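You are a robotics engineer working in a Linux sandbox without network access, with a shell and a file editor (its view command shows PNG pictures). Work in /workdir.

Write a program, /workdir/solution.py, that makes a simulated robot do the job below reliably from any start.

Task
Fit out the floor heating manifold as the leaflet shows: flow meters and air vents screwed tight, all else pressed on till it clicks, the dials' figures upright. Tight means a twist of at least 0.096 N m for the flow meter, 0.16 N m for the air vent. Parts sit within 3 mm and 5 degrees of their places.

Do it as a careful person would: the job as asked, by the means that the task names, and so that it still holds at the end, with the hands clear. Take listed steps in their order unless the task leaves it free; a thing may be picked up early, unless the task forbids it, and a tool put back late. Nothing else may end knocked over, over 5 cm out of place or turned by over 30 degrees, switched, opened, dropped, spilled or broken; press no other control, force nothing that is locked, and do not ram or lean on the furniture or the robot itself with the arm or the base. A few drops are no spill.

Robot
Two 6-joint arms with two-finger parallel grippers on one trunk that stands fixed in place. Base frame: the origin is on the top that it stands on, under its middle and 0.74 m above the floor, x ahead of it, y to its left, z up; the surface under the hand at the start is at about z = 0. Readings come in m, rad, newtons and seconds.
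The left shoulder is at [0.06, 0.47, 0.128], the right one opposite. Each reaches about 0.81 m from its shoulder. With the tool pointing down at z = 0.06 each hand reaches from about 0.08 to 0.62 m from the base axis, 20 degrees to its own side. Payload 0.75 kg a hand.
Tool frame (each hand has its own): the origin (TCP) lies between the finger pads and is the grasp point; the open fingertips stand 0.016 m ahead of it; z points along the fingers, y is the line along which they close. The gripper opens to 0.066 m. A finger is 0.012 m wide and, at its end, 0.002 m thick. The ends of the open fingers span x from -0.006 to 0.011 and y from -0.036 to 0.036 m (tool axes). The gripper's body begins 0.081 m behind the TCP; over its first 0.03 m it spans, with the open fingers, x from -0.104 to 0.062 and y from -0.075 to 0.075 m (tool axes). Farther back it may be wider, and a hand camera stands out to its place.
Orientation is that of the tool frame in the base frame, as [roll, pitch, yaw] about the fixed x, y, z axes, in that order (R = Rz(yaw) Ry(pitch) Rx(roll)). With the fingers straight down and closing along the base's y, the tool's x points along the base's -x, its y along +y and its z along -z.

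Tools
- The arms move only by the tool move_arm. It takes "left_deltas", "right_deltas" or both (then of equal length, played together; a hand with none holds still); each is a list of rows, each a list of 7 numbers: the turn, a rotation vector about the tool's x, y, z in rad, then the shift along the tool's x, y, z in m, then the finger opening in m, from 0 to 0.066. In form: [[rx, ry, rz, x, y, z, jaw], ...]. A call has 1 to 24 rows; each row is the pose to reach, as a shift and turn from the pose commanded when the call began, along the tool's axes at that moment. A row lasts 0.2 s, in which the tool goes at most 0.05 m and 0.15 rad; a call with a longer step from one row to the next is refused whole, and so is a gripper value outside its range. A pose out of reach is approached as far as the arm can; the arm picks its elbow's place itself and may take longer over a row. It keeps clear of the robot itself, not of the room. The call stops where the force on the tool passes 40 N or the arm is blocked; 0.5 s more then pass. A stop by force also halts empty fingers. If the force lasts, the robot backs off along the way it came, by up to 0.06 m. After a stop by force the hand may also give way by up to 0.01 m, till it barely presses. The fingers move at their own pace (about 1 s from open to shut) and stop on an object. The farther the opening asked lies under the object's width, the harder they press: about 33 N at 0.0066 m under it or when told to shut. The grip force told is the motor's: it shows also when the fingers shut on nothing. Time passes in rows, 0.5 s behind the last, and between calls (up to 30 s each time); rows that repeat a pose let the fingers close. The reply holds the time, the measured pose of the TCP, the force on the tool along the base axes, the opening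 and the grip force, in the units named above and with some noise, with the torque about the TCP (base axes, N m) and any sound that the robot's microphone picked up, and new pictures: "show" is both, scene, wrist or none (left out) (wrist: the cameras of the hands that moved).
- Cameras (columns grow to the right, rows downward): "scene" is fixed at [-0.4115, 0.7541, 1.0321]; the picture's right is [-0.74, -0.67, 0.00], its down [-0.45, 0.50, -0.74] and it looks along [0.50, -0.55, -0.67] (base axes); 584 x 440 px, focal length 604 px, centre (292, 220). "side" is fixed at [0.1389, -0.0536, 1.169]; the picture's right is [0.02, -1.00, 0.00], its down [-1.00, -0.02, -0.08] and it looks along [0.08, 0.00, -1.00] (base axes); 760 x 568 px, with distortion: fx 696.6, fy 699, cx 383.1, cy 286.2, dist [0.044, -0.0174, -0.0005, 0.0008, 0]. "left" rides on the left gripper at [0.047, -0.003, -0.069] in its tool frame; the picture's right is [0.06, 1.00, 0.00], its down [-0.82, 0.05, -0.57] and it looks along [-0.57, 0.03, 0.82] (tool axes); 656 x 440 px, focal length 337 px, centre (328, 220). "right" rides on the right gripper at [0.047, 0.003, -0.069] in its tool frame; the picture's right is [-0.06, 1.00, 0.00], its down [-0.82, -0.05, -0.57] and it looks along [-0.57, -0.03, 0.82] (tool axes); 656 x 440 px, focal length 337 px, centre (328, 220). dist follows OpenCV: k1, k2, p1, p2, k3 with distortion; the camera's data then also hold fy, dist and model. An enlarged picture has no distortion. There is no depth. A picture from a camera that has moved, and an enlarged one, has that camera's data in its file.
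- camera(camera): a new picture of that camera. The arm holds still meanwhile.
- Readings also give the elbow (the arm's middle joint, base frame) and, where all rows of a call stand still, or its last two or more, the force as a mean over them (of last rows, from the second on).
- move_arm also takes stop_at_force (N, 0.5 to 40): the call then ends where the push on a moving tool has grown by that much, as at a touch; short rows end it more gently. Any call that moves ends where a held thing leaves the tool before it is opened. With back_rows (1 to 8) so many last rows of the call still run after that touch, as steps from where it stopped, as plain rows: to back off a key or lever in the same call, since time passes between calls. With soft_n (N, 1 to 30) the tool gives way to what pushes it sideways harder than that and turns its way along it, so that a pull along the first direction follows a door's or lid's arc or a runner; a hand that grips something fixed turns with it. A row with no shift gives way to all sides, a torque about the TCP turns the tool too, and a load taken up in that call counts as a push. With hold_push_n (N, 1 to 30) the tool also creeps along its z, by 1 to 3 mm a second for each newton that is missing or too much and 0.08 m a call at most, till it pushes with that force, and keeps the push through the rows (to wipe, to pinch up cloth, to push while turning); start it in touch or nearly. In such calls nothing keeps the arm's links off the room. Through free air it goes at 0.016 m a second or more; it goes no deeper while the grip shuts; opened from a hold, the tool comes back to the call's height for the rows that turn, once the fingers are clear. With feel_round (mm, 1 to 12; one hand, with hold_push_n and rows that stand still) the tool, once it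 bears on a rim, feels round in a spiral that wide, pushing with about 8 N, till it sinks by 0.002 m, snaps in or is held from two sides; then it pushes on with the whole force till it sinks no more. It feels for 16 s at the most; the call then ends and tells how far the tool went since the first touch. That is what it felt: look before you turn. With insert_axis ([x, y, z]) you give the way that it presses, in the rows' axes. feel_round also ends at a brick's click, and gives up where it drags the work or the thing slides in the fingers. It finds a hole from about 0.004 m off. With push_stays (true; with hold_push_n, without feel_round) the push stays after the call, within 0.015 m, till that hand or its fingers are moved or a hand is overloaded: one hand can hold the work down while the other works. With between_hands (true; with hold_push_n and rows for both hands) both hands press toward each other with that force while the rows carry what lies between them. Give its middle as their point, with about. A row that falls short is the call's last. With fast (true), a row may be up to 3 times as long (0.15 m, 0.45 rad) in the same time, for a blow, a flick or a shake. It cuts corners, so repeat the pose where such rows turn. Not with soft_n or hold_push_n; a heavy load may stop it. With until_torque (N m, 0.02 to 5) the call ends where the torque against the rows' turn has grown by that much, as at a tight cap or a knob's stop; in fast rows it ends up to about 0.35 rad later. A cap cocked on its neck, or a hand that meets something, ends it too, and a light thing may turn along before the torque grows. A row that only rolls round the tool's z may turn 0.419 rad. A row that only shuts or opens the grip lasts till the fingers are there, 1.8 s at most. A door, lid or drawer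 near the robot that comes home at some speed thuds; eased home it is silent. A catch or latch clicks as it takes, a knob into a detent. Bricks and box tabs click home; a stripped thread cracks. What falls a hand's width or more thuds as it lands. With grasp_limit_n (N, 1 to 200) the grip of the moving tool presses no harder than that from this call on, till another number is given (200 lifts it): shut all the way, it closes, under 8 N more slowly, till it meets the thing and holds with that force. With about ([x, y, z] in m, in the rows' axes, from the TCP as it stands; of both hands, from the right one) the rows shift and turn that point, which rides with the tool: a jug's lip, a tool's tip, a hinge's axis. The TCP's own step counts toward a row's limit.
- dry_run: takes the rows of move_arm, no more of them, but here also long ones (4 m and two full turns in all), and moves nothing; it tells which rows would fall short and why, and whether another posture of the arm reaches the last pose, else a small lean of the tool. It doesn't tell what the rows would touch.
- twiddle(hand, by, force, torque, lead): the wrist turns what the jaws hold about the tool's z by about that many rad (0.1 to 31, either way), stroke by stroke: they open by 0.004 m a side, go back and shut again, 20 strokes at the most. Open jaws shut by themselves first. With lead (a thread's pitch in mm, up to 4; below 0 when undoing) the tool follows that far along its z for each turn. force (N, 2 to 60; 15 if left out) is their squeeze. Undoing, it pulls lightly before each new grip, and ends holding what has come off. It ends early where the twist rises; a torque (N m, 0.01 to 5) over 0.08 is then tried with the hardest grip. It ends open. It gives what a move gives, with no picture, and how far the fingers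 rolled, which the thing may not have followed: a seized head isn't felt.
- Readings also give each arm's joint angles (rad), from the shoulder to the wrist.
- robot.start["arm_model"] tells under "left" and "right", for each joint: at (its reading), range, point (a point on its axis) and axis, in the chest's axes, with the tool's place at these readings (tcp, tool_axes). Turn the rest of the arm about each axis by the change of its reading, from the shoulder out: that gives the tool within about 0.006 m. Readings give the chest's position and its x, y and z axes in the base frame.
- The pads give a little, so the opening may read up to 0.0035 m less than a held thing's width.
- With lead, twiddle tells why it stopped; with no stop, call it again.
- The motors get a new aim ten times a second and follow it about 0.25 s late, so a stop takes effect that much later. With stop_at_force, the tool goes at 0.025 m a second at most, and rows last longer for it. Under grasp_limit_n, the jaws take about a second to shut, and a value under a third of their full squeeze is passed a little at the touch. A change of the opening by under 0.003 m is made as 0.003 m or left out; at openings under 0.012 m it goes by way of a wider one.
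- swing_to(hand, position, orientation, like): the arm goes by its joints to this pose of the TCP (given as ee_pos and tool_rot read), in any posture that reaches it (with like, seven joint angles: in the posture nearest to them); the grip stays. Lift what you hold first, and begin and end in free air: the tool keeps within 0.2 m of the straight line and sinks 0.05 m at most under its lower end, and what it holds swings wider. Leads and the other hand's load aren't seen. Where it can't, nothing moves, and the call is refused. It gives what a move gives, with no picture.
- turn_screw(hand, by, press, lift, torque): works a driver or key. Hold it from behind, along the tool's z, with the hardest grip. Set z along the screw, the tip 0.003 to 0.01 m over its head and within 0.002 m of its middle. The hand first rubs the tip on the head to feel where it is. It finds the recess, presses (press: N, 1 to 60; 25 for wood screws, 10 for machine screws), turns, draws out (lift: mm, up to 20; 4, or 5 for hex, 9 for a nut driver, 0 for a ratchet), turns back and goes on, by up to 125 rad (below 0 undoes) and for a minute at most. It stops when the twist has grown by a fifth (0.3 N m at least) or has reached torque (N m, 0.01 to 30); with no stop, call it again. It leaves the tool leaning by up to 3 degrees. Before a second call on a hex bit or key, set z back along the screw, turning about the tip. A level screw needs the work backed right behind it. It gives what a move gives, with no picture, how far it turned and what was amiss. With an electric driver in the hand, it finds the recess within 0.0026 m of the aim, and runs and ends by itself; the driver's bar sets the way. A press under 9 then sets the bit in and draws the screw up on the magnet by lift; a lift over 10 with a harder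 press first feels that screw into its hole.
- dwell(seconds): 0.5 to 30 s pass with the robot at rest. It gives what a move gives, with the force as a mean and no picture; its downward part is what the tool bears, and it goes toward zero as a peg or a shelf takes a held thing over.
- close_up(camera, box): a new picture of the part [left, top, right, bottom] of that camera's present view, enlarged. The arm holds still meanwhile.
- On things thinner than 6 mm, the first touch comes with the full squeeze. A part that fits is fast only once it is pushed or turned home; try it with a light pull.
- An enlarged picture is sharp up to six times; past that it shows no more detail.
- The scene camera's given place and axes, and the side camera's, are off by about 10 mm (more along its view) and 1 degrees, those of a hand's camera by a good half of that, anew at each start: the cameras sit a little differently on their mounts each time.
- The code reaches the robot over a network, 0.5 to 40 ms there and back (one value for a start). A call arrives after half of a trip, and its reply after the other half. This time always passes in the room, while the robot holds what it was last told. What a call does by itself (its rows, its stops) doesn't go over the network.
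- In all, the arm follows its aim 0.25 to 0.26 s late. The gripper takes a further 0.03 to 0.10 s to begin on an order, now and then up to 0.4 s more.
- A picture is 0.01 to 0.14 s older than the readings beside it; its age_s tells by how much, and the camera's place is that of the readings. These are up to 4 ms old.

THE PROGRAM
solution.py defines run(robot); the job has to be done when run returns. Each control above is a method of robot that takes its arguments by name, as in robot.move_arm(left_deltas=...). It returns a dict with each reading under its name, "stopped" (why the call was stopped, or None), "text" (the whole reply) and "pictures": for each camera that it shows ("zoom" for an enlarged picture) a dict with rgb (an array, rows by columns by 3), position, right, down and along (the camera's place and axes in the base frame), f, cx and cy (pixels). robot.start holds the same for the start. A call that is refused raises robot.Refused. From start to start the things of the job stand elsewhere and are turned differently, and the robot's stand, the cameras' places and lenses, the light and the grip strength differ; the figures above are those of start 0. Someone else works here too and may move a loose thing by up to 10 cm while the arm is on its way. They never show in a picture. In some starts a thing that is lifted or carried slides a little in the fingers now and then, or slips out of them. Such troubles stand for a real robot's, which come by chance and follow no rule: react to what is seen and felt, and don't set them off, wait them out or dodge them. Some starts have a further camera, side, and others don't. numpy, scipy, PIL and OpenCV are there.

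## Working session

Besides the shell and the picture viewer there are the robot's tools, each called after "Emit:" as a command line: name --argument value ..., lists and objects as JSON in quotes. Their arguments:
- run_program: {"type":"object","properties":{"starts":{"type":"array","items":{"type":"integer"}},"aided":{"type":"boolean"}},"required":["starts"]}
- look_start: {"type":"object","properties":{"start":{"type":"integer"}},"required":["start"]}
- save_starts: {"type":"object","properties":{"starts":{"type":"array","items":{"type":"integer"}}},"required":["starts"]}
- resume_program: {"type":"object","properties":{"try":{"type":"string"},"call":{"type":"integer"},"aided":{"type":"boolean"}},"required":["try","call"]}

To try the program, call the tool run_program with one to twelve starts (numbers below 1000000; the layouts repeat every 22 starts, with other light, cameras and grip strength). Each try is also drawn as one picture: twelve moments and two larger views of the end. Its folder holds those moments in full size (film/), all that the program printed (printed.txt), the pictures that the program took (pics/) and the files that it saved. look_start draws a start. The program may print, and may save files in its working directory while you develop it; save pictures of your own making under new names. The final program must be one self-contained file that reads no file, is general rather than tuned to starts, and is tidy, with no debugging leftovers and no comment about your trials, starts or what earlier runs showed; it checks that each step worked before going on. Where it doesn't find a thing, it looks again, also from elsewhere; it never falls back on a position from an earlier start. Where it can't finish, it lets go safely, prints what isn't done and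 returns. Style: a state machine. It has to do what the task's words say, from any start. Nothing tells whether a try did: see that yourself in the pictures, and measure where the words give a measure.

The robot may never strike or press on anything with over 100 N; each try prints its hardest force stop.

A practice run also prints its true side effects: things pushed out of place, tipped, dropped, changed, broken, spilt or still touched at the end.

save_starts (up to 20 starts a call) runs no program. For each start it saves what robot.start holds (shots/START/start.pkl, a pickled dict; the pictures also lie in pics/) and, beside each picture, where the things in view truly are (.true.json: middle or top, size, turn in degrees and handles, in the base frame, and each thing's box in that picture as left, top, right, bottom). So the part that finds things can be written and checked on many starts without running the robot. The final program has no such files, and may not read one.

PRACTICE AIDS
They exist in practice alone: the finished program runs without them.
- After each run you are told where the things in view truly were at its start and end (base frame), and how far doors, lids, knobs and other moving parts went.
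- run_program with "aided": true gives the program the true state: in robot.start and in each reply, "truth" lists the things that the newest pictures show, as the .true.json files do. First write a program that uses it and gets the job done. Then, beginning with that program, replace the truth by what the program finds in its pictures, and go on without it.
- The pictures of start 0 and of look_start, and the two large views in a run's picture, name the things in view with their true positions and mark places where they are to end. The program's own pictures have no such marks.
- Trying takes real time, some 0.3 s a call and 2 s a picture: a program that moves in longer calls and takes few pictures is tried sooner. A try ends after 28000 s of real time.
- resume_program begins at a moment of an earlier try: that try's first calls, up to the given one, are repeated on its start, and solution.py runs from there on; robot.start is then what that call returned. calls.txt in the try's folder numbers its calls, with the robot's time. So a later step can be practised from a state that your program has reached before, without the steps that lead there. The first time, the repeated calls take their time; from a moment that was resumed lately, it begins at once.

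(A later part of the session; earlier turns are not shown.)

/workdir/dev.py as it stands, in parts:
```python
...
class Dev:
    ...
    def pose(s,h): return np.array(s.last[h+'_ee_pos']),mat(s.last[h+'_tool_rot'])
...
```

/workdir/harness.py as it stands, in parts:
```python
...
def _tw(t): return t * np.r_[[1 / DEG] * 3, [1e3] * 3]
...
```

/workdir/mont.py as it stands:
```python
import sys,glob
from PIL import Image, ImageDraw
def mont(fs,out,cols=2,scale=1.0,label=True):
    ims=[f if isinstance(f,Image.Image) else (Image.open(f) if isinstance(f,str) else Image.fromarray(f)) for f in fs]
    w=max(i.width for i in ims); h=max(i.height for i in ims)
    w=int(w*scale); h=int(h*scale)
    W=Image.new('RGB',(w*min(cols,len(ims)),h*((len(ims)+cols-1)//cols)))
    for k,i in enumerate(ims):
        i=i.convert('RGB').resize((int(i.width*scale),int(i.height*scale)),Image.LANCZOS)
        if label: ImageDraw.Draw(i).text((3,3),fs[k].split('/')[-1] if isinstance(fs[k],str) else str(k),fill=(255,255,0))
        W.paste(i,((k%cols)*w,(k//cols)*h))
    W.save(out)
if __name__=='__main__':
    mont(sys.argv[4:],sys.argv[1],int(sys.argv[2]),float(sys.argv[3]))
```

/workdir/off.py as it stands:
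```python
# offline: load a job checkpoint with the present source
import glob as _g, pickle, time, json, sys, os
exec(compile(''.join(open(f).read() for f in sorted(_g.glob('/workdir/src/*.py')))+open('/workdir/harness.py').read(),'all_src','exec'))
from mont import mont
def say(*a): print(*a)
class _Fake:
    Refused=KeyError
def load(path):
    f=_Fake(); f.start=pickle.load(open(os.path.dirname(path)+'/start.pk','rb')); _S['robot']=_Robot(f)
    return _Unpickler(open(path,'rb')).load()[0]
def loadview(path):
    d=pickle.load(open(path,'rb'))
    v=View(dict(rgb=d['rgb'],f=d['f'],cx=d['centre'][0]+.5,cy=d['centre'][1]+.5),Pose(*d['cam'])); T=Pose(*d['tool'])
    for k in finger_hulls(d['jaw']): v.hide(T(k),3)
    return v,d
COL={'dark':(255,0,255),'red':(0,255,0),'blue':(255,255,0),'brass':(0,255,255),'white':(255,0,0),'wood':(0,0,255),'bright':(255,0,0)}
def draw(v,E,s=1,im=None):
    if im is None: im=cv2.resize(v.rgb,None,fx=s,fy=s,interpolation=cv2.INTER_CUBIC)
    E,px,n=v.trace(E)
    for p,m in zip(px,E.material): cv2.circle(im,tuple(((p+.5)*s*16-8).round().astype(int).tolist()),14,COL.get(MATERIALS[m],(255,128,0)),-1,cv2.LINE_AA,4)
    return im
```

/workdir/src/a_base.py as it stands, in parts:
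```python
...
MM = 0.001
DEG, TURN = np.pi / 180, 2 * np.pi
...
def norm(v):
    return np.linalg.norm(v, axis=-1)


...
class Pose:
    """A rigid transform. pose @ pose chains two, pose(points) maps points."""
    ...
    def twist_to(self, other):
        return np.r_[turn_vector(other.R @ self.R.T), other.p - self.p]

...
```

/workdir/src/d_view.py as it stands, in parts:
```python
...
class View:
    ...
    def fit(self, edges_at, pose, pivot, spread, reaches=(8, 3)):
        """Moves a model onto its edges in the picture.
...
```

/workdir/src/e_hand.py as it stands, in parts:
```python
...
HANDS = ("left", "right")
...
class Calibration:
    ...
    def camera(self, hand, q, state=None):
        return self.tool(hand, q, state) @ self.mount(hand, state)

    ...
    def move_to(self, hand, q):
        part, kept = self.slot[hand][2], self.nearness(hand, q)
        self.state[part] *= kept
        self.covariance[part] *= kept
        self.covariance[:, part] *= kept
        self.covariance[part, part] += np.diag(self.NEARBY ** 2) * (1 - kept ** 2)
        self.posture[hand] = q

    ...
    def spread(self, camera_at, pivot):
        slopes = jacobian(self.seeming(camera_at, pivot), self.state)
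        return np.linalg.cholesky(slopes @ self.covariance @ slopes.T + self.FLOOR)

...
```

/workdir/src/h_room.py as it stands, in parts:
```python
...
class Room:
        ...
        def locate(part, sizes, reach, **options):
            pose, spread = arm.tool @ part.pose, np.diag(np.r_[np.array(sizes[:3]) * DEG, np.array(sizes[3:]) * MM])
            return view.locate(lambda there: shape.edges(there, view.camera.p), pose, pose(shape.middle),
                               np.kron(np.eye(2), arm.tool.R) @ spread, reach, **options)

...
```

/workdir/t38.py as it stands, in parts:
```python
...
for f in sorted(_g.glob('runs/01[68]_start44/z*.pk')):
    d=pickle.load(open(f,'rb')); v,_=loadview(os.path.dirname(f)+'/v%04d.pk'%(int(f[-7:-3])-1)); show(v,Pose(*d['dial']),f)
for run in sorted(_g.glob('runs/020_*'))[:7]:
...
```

View /workdir/v/a.png

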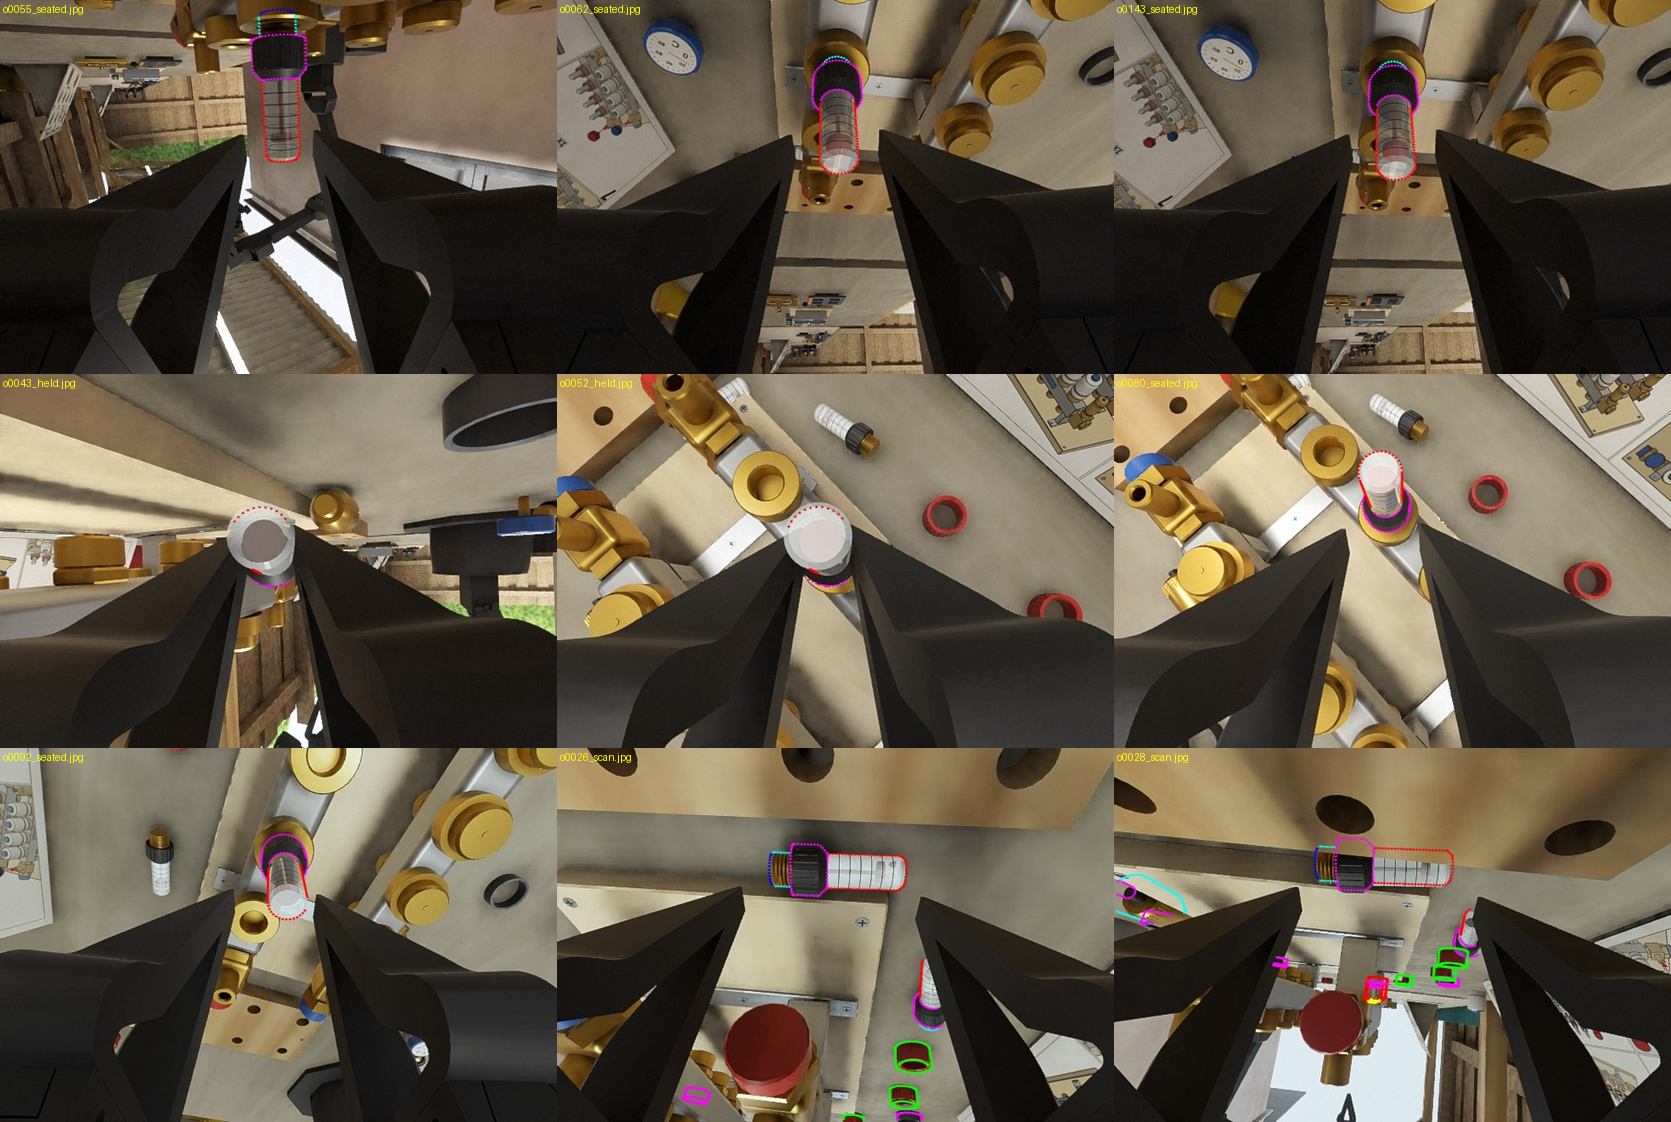

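```bash
cd /workdir && cat > t58.py <<'E'
exec(open('off.py').read())
run=sys.argv[1]; ims=[]
js=sorted(_g.glob(run+'/j*.pk'))
for c in map(int,sys.argv[2:]):
    job=load([j for j in js if int(j[-7:-3])<c][-1]); room=job.room
    v,d=loadview(run+'/v%04d.pk'%c); arm=room.arms[HANDS.index(d['hand'])]
    for a_,q in zip(room.arms,d['other']): a_.q=q
    room.calibration.move_to(arm.hand,arm.q)
    pivot=v.camera(.2*Z); sp=room.calibration.spread(functools.partial(room.calibration.camera,arm.hand,arm.q),pivot)
    at=functools.partial(room.landmarks,arm,v.camera.p)
    f0=v.fit(at,Pose(),pivot,sp,(10,3))
    f=v.locate(at,Pose(),pivot,np.diag([1*DEG]*3+[5*MM]*3),50,turns=(-.03,0,.03),scales=(.95,1,1.05),shrink=2)
    tool=Pose(*d['tool']); print(c,'sd',_tw(norm(sp)),'local %.2f %d'%(f0.share,f0.count),'global %.2f %d'%(f.share,f.count),'at tcp',_tw(tool.twist_to(f.pose@tool)),'q',d['q']/DEG)
    ims.append(draw(v,at(Pose()))); ims.append(draw(v,at(f.pose)))
mont(ims[:12],'v/a.png',4,.7)
E
python3 t58.py runs/028_start4 20 22 24 26 28 83 92 94 103 133 135
```

```text
20 sd [ 3.2  3.2  3.8 53.8 81.8 11.5] local 0.93 442 global 0.93 442 at tcp [-0.1  0.3 -0.1  1.1  0.2 -0.3] q [-27.2   1.8  83.8 -18.1 103.2 -60.9]
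22 sd [ 3.   3.4  3.8 54.3 81.3 13.7] local 0.88 331 global 0.89 330 at tcp [-0.4  0.3 -0.3  0.9  1.7  1.2] q [ -12.3  -29.   119.4  -37.4   82.2 -101.7]
24 sd [0.2 0.2 0.2 0.8 0.9 0.6] local 0.16 103 global 0.95 112 at tcp [-0.5  0.  -0.4  0.2 -4.1 -4.1] q [-19.6  12.4 110.  -28.3  59.7 -96.6]
26 sd [0.3 0.3 0.2 0.9 0.9 0.8] local 0.36 152 global 0.83 174 at tcp [ 0.3  0.  -0.6  3.6 -9.  -3.4] q [-26.6  14.7 104.1 -16.9  63.7  70.6]
28 sd [0.3 0.3 0.3 1.2 1.1 1. ] local 0.42 323 global 0.75 338 at tcp [  0.2   0.6  -1.3   4.2 -11.   -0.7] q [ -9.7  14.3 117.2 -53.5  58.7 110. ]
83 sd [0.3 0.3 0.1 0.9 0.9 0.8] local 0.42 478 global 0.89 506 at tcp [-0.7 -0.8  0.2 -9.5 -1.3 -2.6] q [ -50.8   36.4   42.    -4.2  102.7 -161.9]
92 sd [0.3 0.3 0.1 0.9 0.9 0.8] local 0.34 462 global 0.89 494 at tcp [-0.7 -0.8  0.1 -9.5 -1.3 -2.3] q [ -51.    35.4   44.1   -4.1  102.3 -162.1]
94 sd [0.3 0.3 0.1 0.9 0.9 0.8] local 0.45 460 global 0.90 492 at tcp [-0.7 -0.8  0.2 -9.4 -1.  -2.3] q [ -50.9   35.5   43.9   -4.   102.2 -162. ]
103 sd [0.3 0.3 0.1 0.9 0.9 0.8] local 0.43 468 global 0.88 498 at tcp [-0.7 -0.8  0.1 -9.3 -1.2 -1.9] q [ -50.8   34.9   45.1   -4.1  101.5 -162.2]
133 sd [0.3 0.3 0.1 0.9 0.9 0.8] local 0.88 510 global 0.89 512 at tcp [ 0.3 -1.1 -0.  -4.8 -0.6 -0.7] q [ -50.7   34.6   44.8   -3.9  101.8 -162. ]
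135 sd [0.1 0.1 0.1 0.3 0.2 0.3] local 0.88 465 global 0.91 468 at tcp [ 0.2 -0.8  0.  -3.1 -0.1 -0.2] q [ -51.1   34.    46.8   -4.6  100.2 -162.3]
```

View /workdir/v/a.png

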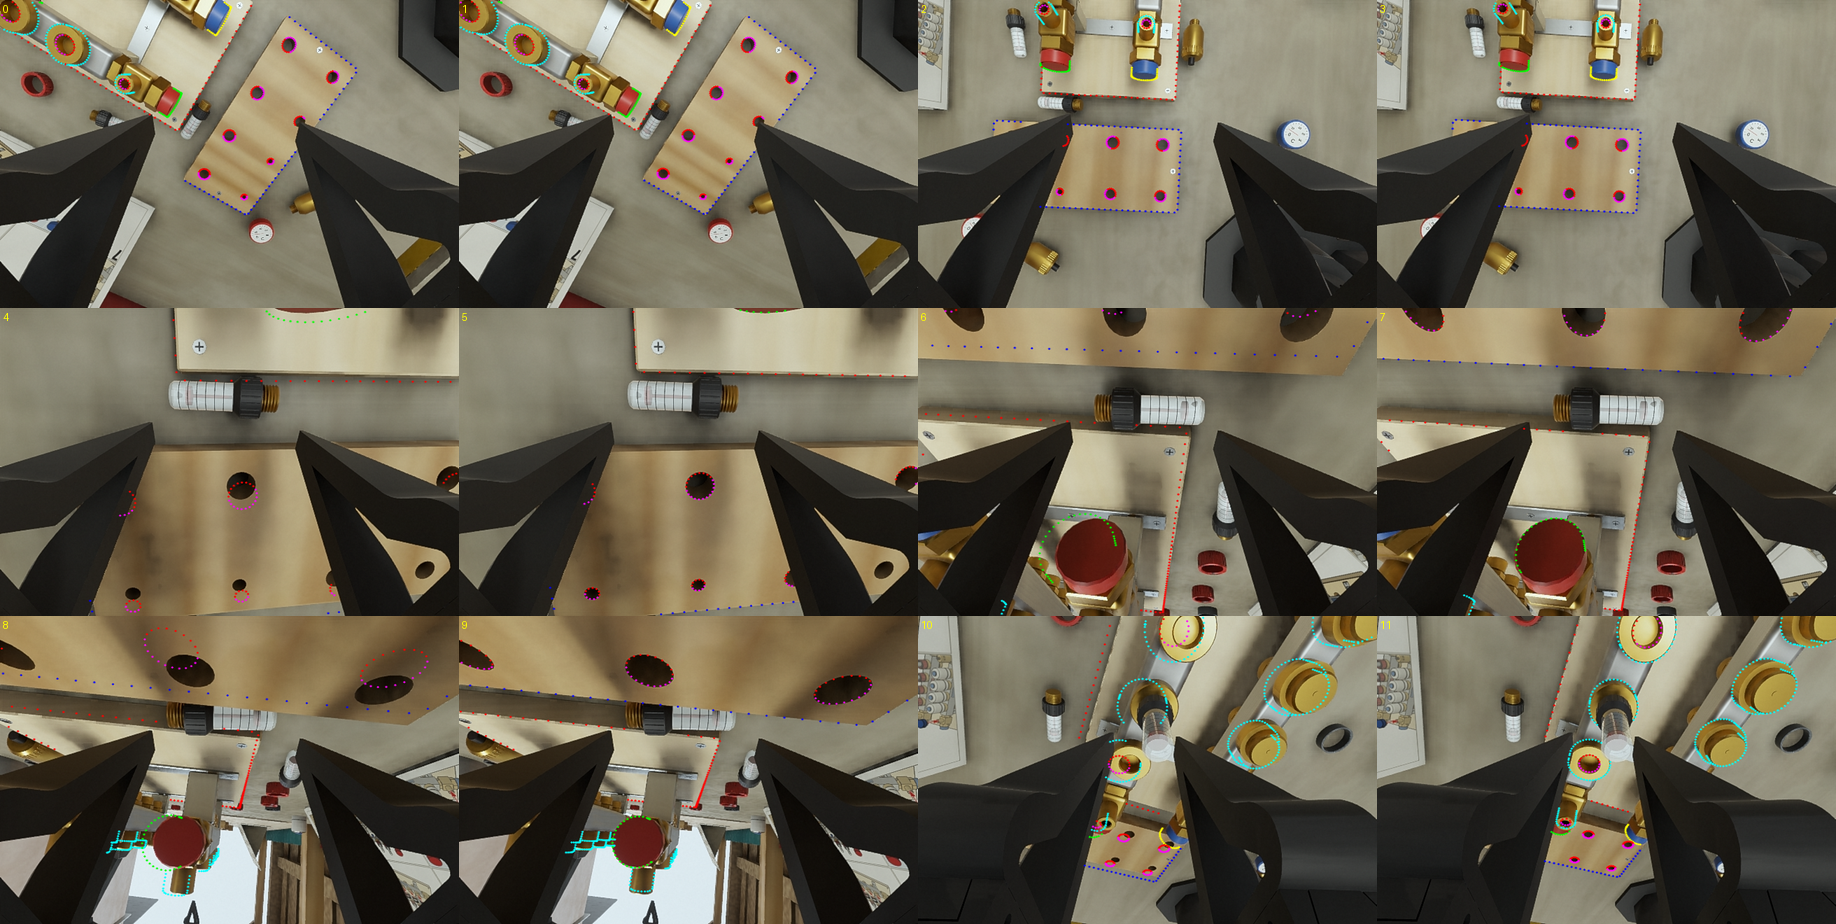

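```bash
cd /workdir && wc -l src/* && cat src/a_base.py src/b_shapes.py
```

```text
   103 src/a_base.py
   227 src/b_shapes.py
    94 src/c_bench.py
   142 src/c_parts.py
   168 src/d_view.py
   226 src/d_xfind.py
   175 src/e_hand.py
   189 src/f_plan.py
   167 src/g_arm.py
   245 src/h_room.py
   143 src/i_choose.py
   389 src/j_job.py
  2268 total
import contextlib
import dataclasses
import enum
import functools
import itertools
import math
from dataclasses import dataclass

import cv2
import numpy as np
from scipy.spatial.transform import Rotation

cv2.setNumThreads(1)

MM = 0.001
DEG, TURN = np.pi / 180, 2 * np.pi
X, Y, Z = np.eye(3)


# ---------------------------------------------------------------- geometry

def norm(v):
    return np.linalg.norm(v, axis=-1)


def unit(v):
    return v / np.maximum(norm(v), 1e-12)[..., None]


def turn(vector):
    return cv2.Rodrigues(np.asarray(vector, float))[0]


def about_y(angle):
    c, s = math.cos(angle), math.sin(angle)
    return np.array([[c, 0, s], [0, 1, 0], [-s, 0, c]])


def about_z(angle):
    c, s = math.cos(angle), math.sin(angle)
    return np.array([[c, -s, 0], [s, c, 0], [0, 0, 1]])


def turn_vector(matrix):
    return Rotation.from_matrix(matrix).as_rotvec()


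def angle_between(a, b):
    return np.arccos(np.clip(unit(a) @ unit(b), -1, 1))


def turn_onto(a, b):
    """The shortest turn that takes direction a to direction b."""
    axis = np.cross(a, b)
    if norm(axis) < 1e-9:
        axis = np.cross(a, X if abs(a[0]) < 0.9 else Y)
    return turn(unit(axis) * angle_between(a, b))


def heading(angle):
    return np.array([np.cos(angle), np.sin(angle), 0.0])


def wrap(angle):
    return (angle + np.pi) % (2 * np.pi) - np.pi


class Pose:
    """A rigid transform. pose @ pose chains two, pose(points) maps points."""

    def __init__(self, p=(0, 0, 0), R=None):
        self.p = np.array(p, float)
        self.R = np.eye(3) if R is None else R

    def __matmul__(self, other):
        return Pose(self(other.p), self.R @ other.R)

    def __call__(self, points):
        return np.asarray(points) @ self.R.T + self.p

    @property
    def inv(self):
        return Pose(-self.p @ self.R, self.R.T)

    @property
    def axis(self):
        return self.R[:, 2]

    def shifted(self, shift):
        return Pose(self.p + shift, self.R)

    def turned(self, vector, pivot):
        R = turn(vector)
        return Pose(pivot + R @ (self.p - pivot), R @ self.R)

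    def twisted(self, twist, pivot):
        return self.turned(twist[:3], pivot).shifted(twist[3:])

    def twist_to(self, other):
        return np.r_[turn_vector(other.R @ self.R.T), other.p - self.p]

    def toward(self, other, share):
        return self.twisted(self.twist_to(other) * share, self.p)


# ---------------------------------------------------------------- shapes and their edges

# For each material, a mix of red, green and blue that rises where the material ends.
# An edge between two materials is read in the mix of the one listed first.
MIXES = {
    "dark": (1.0, 0.0, -0.6),
    "red": (-0.2, 1.0, 0.0),
    "blue": (1.0, 0.0, -0.3),
    "brass": (-0.22, 0.0, 1.0),
    "white": (0.5, 0.0, -1.0),
    "wood": (-0.8, 0.0, 0.8),
    "bright": (-0.5, -0.5, 0.0),
}
MATERIALS = list(MIXES)
MIX = np.array(list(MIXES.values()), np.float32)
DOT_SPACING = 3 * MM


@dataclass
class Edges:
    """Points on edges, each with its direction, the way out of its material and that material."""
    point: np.ndarray
    along: np.ndarray
    out: np.ndarray
    material: np.ndarray

    def __len__(self):
        return len(self.point)

    def __getitem__(self, keep):
        return Edges(self.point[keep], self.along[keep], self.out[keep], self.material[keep])

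    def placed(self, pose):
        return Edges(pose(self.point), self.along @ pose.R.T, self.out @ pose.R.T, self.material)

    @staticmethod
    def of(point, along, out, material):
        point, along, out = np.broadcast_arrays(point, along, out)
        return Edges(point, along, out, np.full(len(point), MATERIALS.index(material)))

    @staticmethod
    def join(pieces):
        if not pieces:
            return Edges.of(np.zeros((0, 3)), X, Y, "dark")
        return Edges(*(np.concatenate([getattr(piece, name) for piece in pieces])
                       for name in ("point", "along", "out", "material")))


class Lathe:
    """A turned shape round the z axis.

    The profile runs up the outside and down the inside. Each of its rows is
    radius and height in mm, and the material from there to the next row. A fourth
    entry names the mix in which to read an outline at that row, if not its material's.
    """

    def __init__(self, *profile, step=1.5 * MM):
        self.r, self.z = np.array([row[:2] for row in profile], float).T * MM
        self.skin = [row[2] for row in profile[:-1]]
        self.outline = [row[3] if len(row) > 3 else None for row in profile]
        self.run = unit(np.c_[np.diff(self.r), np.diff(self.z)])
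        self.normal = np.c_[self.run[:, 1], -self.run[:, 0]]
        self.radius, self.bottom, self.top = self.r.max(), self.z.min(), self.z.max()
        self.middle, self.step = (self.bottom + self.top) / 2 * Z, step
        self.closed = profile[0][:2] == profile[-1][:2]
        self.hull = np.array([r * heading(k * np.pi / 6) + z * Z for k in range(12) for r, z in zip(self.r, self.z)])

    def dots(self):
        """Points spread evenly over the surface, their normals and their materials."""
        lengths = np.hypot(np.diff(self.r), np.diff(self.z))
        dots = []
        for band, length in enumerate(lengths):
            count = int(np.pi * (self.r[band] + self.r[band + 1]) * length / DOT_SPACING ** 2)
            for k in range(count):
                radial, run = heading(2.4 * k), (0.1 + 0.8 * (k + 0.5) / count) * length * self.run[band]
                dots.append(((self.r[band] + run[0]) * radial + (self.z[band] + run[1]) * Z,
                             self.normal[band, 0] * radial + self.normal[band, 1] * Z, MATERIALS.index(self.skin[band])))
        return [np.array(column) for column in zip(*dots)]

    def seen_dots(self, pose, eye, every=1):
        """The dots that an eye sees, their materials and how squarely each of them faces it."""
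        (points, normals, materials), eye = (column[::every] for column in self.dots), pose.inv(eye)
        facing = (unit(eye - points) * normals).sum(1)
        keep = facing > 0.25
        keep[keep] = ~self.covers(points[keep], eye)
        return pose(points[keep]), materials[keep], facing[keep]

    def covers(self, points, eye):
        """Whether the shape lies between each point and the eye."""
        ray = unit(eye - points)[:, None, :]
        start = points[:, None, :]
        r0, z0, dr, dz = self.r[:-1], self.z[:-1], np.diff(self.r), np.diff(self.z) + 1e-6
        slope = dr / dz
        level, rise = r0 + slope * (start[..., 2] - z0), slope * ray[..., 2]
        a = (ray[..., :2] ** 2).sum(-1) - rise ** 2 + 1e-12
        b = (ray[..., :2] * start[..., :2]).sum(-1) - level * rise
        square = b * b - a * ((start[..., :2] ** 2).sum(-1) - level ** 2)
        root = np.sqrt(np.maximum(square, 0))
        hit = np.zeros(a.shape, bool)
        for reach in ((root - b) / a, (-root - b) / a):
            share = (start[..., 2] + reach * ray[..., 2] - z0) / dz
            hit |= (square > 0) & (reach > 0.6 * MM) & (share >= 0) & (share <= 1)
        return hit.any(1)

    def rim(self, before, after, eye, step):
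        """The edge between two bands of the profile, where it is an outline or a change of material."""
        r, z = self.r[after], self.z[after]
        angles = np.linspace(0, 2 * np.pi, max(10, int(2 * np.pi * r / step)), endpoint=False)
        radial = np.c_[np.cos(angles), np.sin(angles), 0 * angles]
        point, along = r * radial + z * Z, np.cross(Z, radial)
        bands = (before, after)
        normals = [self.normal[k, 0] * radial + self.normal[k, 1] * Z for k in bands]
        facing = [((eye - point) * n).sum(1) > 0 for n in normals]
        skins = [self.skin[k] for k in bands]
        found = []
        if self.normal[before] @ self.run[after] < 0:
            for k in (0, 1):
                if skins[k]:
                    outline = Edges.of(point, along, normals[0] + normals[1], self.outline[after] or skins[k])
                    found.append(outline[facing[k] & ~facing[1 - k]])
        if skins[0] != skins[1]:
            k = min((0, 1), key=lambda i: MATERIALS.index(skins[i]) if skins[i] else len(MATERIALS))
            out = (self.run[bands[k], 0] * radial + self.run[bands[k], 1] * Z) * (1 - 2 * k)
            found.append(Edges.of(point, along, out, skins[k])[facing[0] & facing[1]])
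        return found

    def flanks(self, band, eye, step):
        """The two lines along which the eye's rays graze a band of the profile."""
        nr, nz = self.normal[band]
        length = np.hypot(np.diff(self.r)[band], np.diff(self.z)[band])
        if nr < 0.05 or length < 1.5 * MM or not self.skin[band]:
            return []
        cosine = (nr * self.r[band] + nz * (self.z[band] - eye[2])) / (nr * norm(eye[:2]) + 1e-9)
        if abs(cosine) >= 1:
            return []
        count = int(np.ceil(length / step))
        distance = ((np.arange(count) + 0.5) / count * length)[:, None]
        found = []
        for side in (-1, 1):
            radial = heading(np.arctan2(eye[1], eye[0]) + side * np.arccos(cosine))
            along = self.run[band, 0] * radial + self.run[band, 1] * Z
            start = self.r[band] * radial + self.z[band] * Z
            found.append(Edges.of(start + distance * along, along, nr * radial + nz * Z, self.skin[band]))
        return found

    def edges(self, pose, eye, step=None):
        """The edges that an eye sees of the shape at this pose."""
        eye, step = pose.inv(eye), step or self.step
        found = []
        for band in range(len(self.skin)):
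            if band or self.closed:
                found += self.rim(band - 1, band, eye, step)
            found += self.flanks(band, eye, step)
        found = Edges.join(found)
        lifted = found.point + 0.1 * MM * unit(found.out)
        return found[~self.covers(lifted, eye)].placed(pose)


def box(x0, x1, y0, y1, z0, z1):
    """A solid from sizes in mm: the pose of its middle, its half sizes, and whether it is round."""
    low, high = np.array([x0, y0, z0]) * MM, np.array([x1, y1, z1]) * MM
    return Pose((low + high) / 2), (high - low) / 2, False


def post(x, y, radius, z0, z1):
    return *box(x - radius, x + radius, y - radius, y + radius, z0, z1)[:2], True


def placed(solids, pose):
    return [(pose @ middle, half, is_round) for middle, half, is_round in solids]


class Solids:
    """Boxes and cylinders, to test lines of sight and clearances against."""

    def __init__(self, solids):
        self.middle = np.array([solid[0].p for solid in solids])[:, None]
        self.axes = np.array([solid[0].R for solid in solids])
        self.half = np.array([solid[1] for solid in solids])[:, None]
        self.round = np.array([solid[2] for solid in solids])[:, None]

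    def hulls(self):
        """For each solid, points whose convex hull it is."""
        corners = np.array([(x, y, z) for x in (-1, 1) for y in (-1, 1) for z in (-1, 1)])
        rims = np.array([heading(k * np.pi / 6) + z * Z for k in range(12) for z in (-1, 1)])
        return [(rims if is_round else corners) * half @ axes.T + middle
                for middle, axes, half, is_round in zip(self.middle, self.axes, self.half, self.round)]

    def covers(self, points, eye):
        """Whether a solid lies between each point and the eye."""
        ray = unit(eye - points)
        start, ray = (points + 1.5 * MM * ray - self.middle) @ self.axes, ray @ self.axes + 1e-9
        near, far = (-self.half - start) / ray, (self.half - start) / ray
        enter, leave = np.minimum(near, far).max(2), np.maximum(near, far).min(2)
        a, b = (ray[..., :2] ** 2).sum(2), (ray[..., :2] * start[..., :2]).sum(2)
        square = b * b - a * ((start[..., :2] ** 2).sum(2) - (self.half[..., 0] - 0.4 * MM) ** 2)
        root = np.sqrt(np.maximum(square, 0))
        enter = np.where(self.round, np.maximum(enter, (-root - b) / a), enter)
        leave = np.where(self.round, np.minimum(leave, (root - b) / a), leave)
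        return ((leave > np.maximum(enter, 0)) & (enter < norm(eye - points))).any(0)

    def gaps(self, points, chosen=slice(None)):
        x, y, z = np.abs((points - self.middle[chosen]) @ self.axes[chosen]).transpose(2, 0, 1)
        half, is_round = self.half[chosen], self.round[chosen]
        x, y = np.where(is_round, np.sqrt(x * x + y * y), x), np.where(is_round, 0, y)
        x, y, z = x - half[..., 0], y - half[..., 1], z - half[..., 2]
        outside = np.sqrt(np.maximum(x, 0) ** 2 + np.maximum(y, 0) ** 2 + np.maximum(z, 0) ** 2)
        return outside + np.minimum(np.maximum(np.maximum(x, y), z), 0)

    def clearance(self, points, radii, enough):
        """The least gap between these balls and the solids, or enough if it is more than that."""
        middle = points.mean(0)
        near = self.gaps(middle[None])[:, 0] < (norm(points - middle) + radii).max() + enough
        return (self.gaps(points, near) - radii).min(initial=enough)


def rectangle_edges(centre, u, v, material, step):
    """The border of the rectangle with this centre and these half sides."""
    pieces = []
    for along, out in ((u, v), (u, -v), (v, u), (v, -u)):
        count = max(2, int(2 * norm(along) / step))
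        share = (np.arange(count)[:, None] + 0.5) / count * 2 - 1
        pieces.append(Edges.of(centre + out + share * along, unit(along), unit(out), material))
    return Edges.join(pieces)
```

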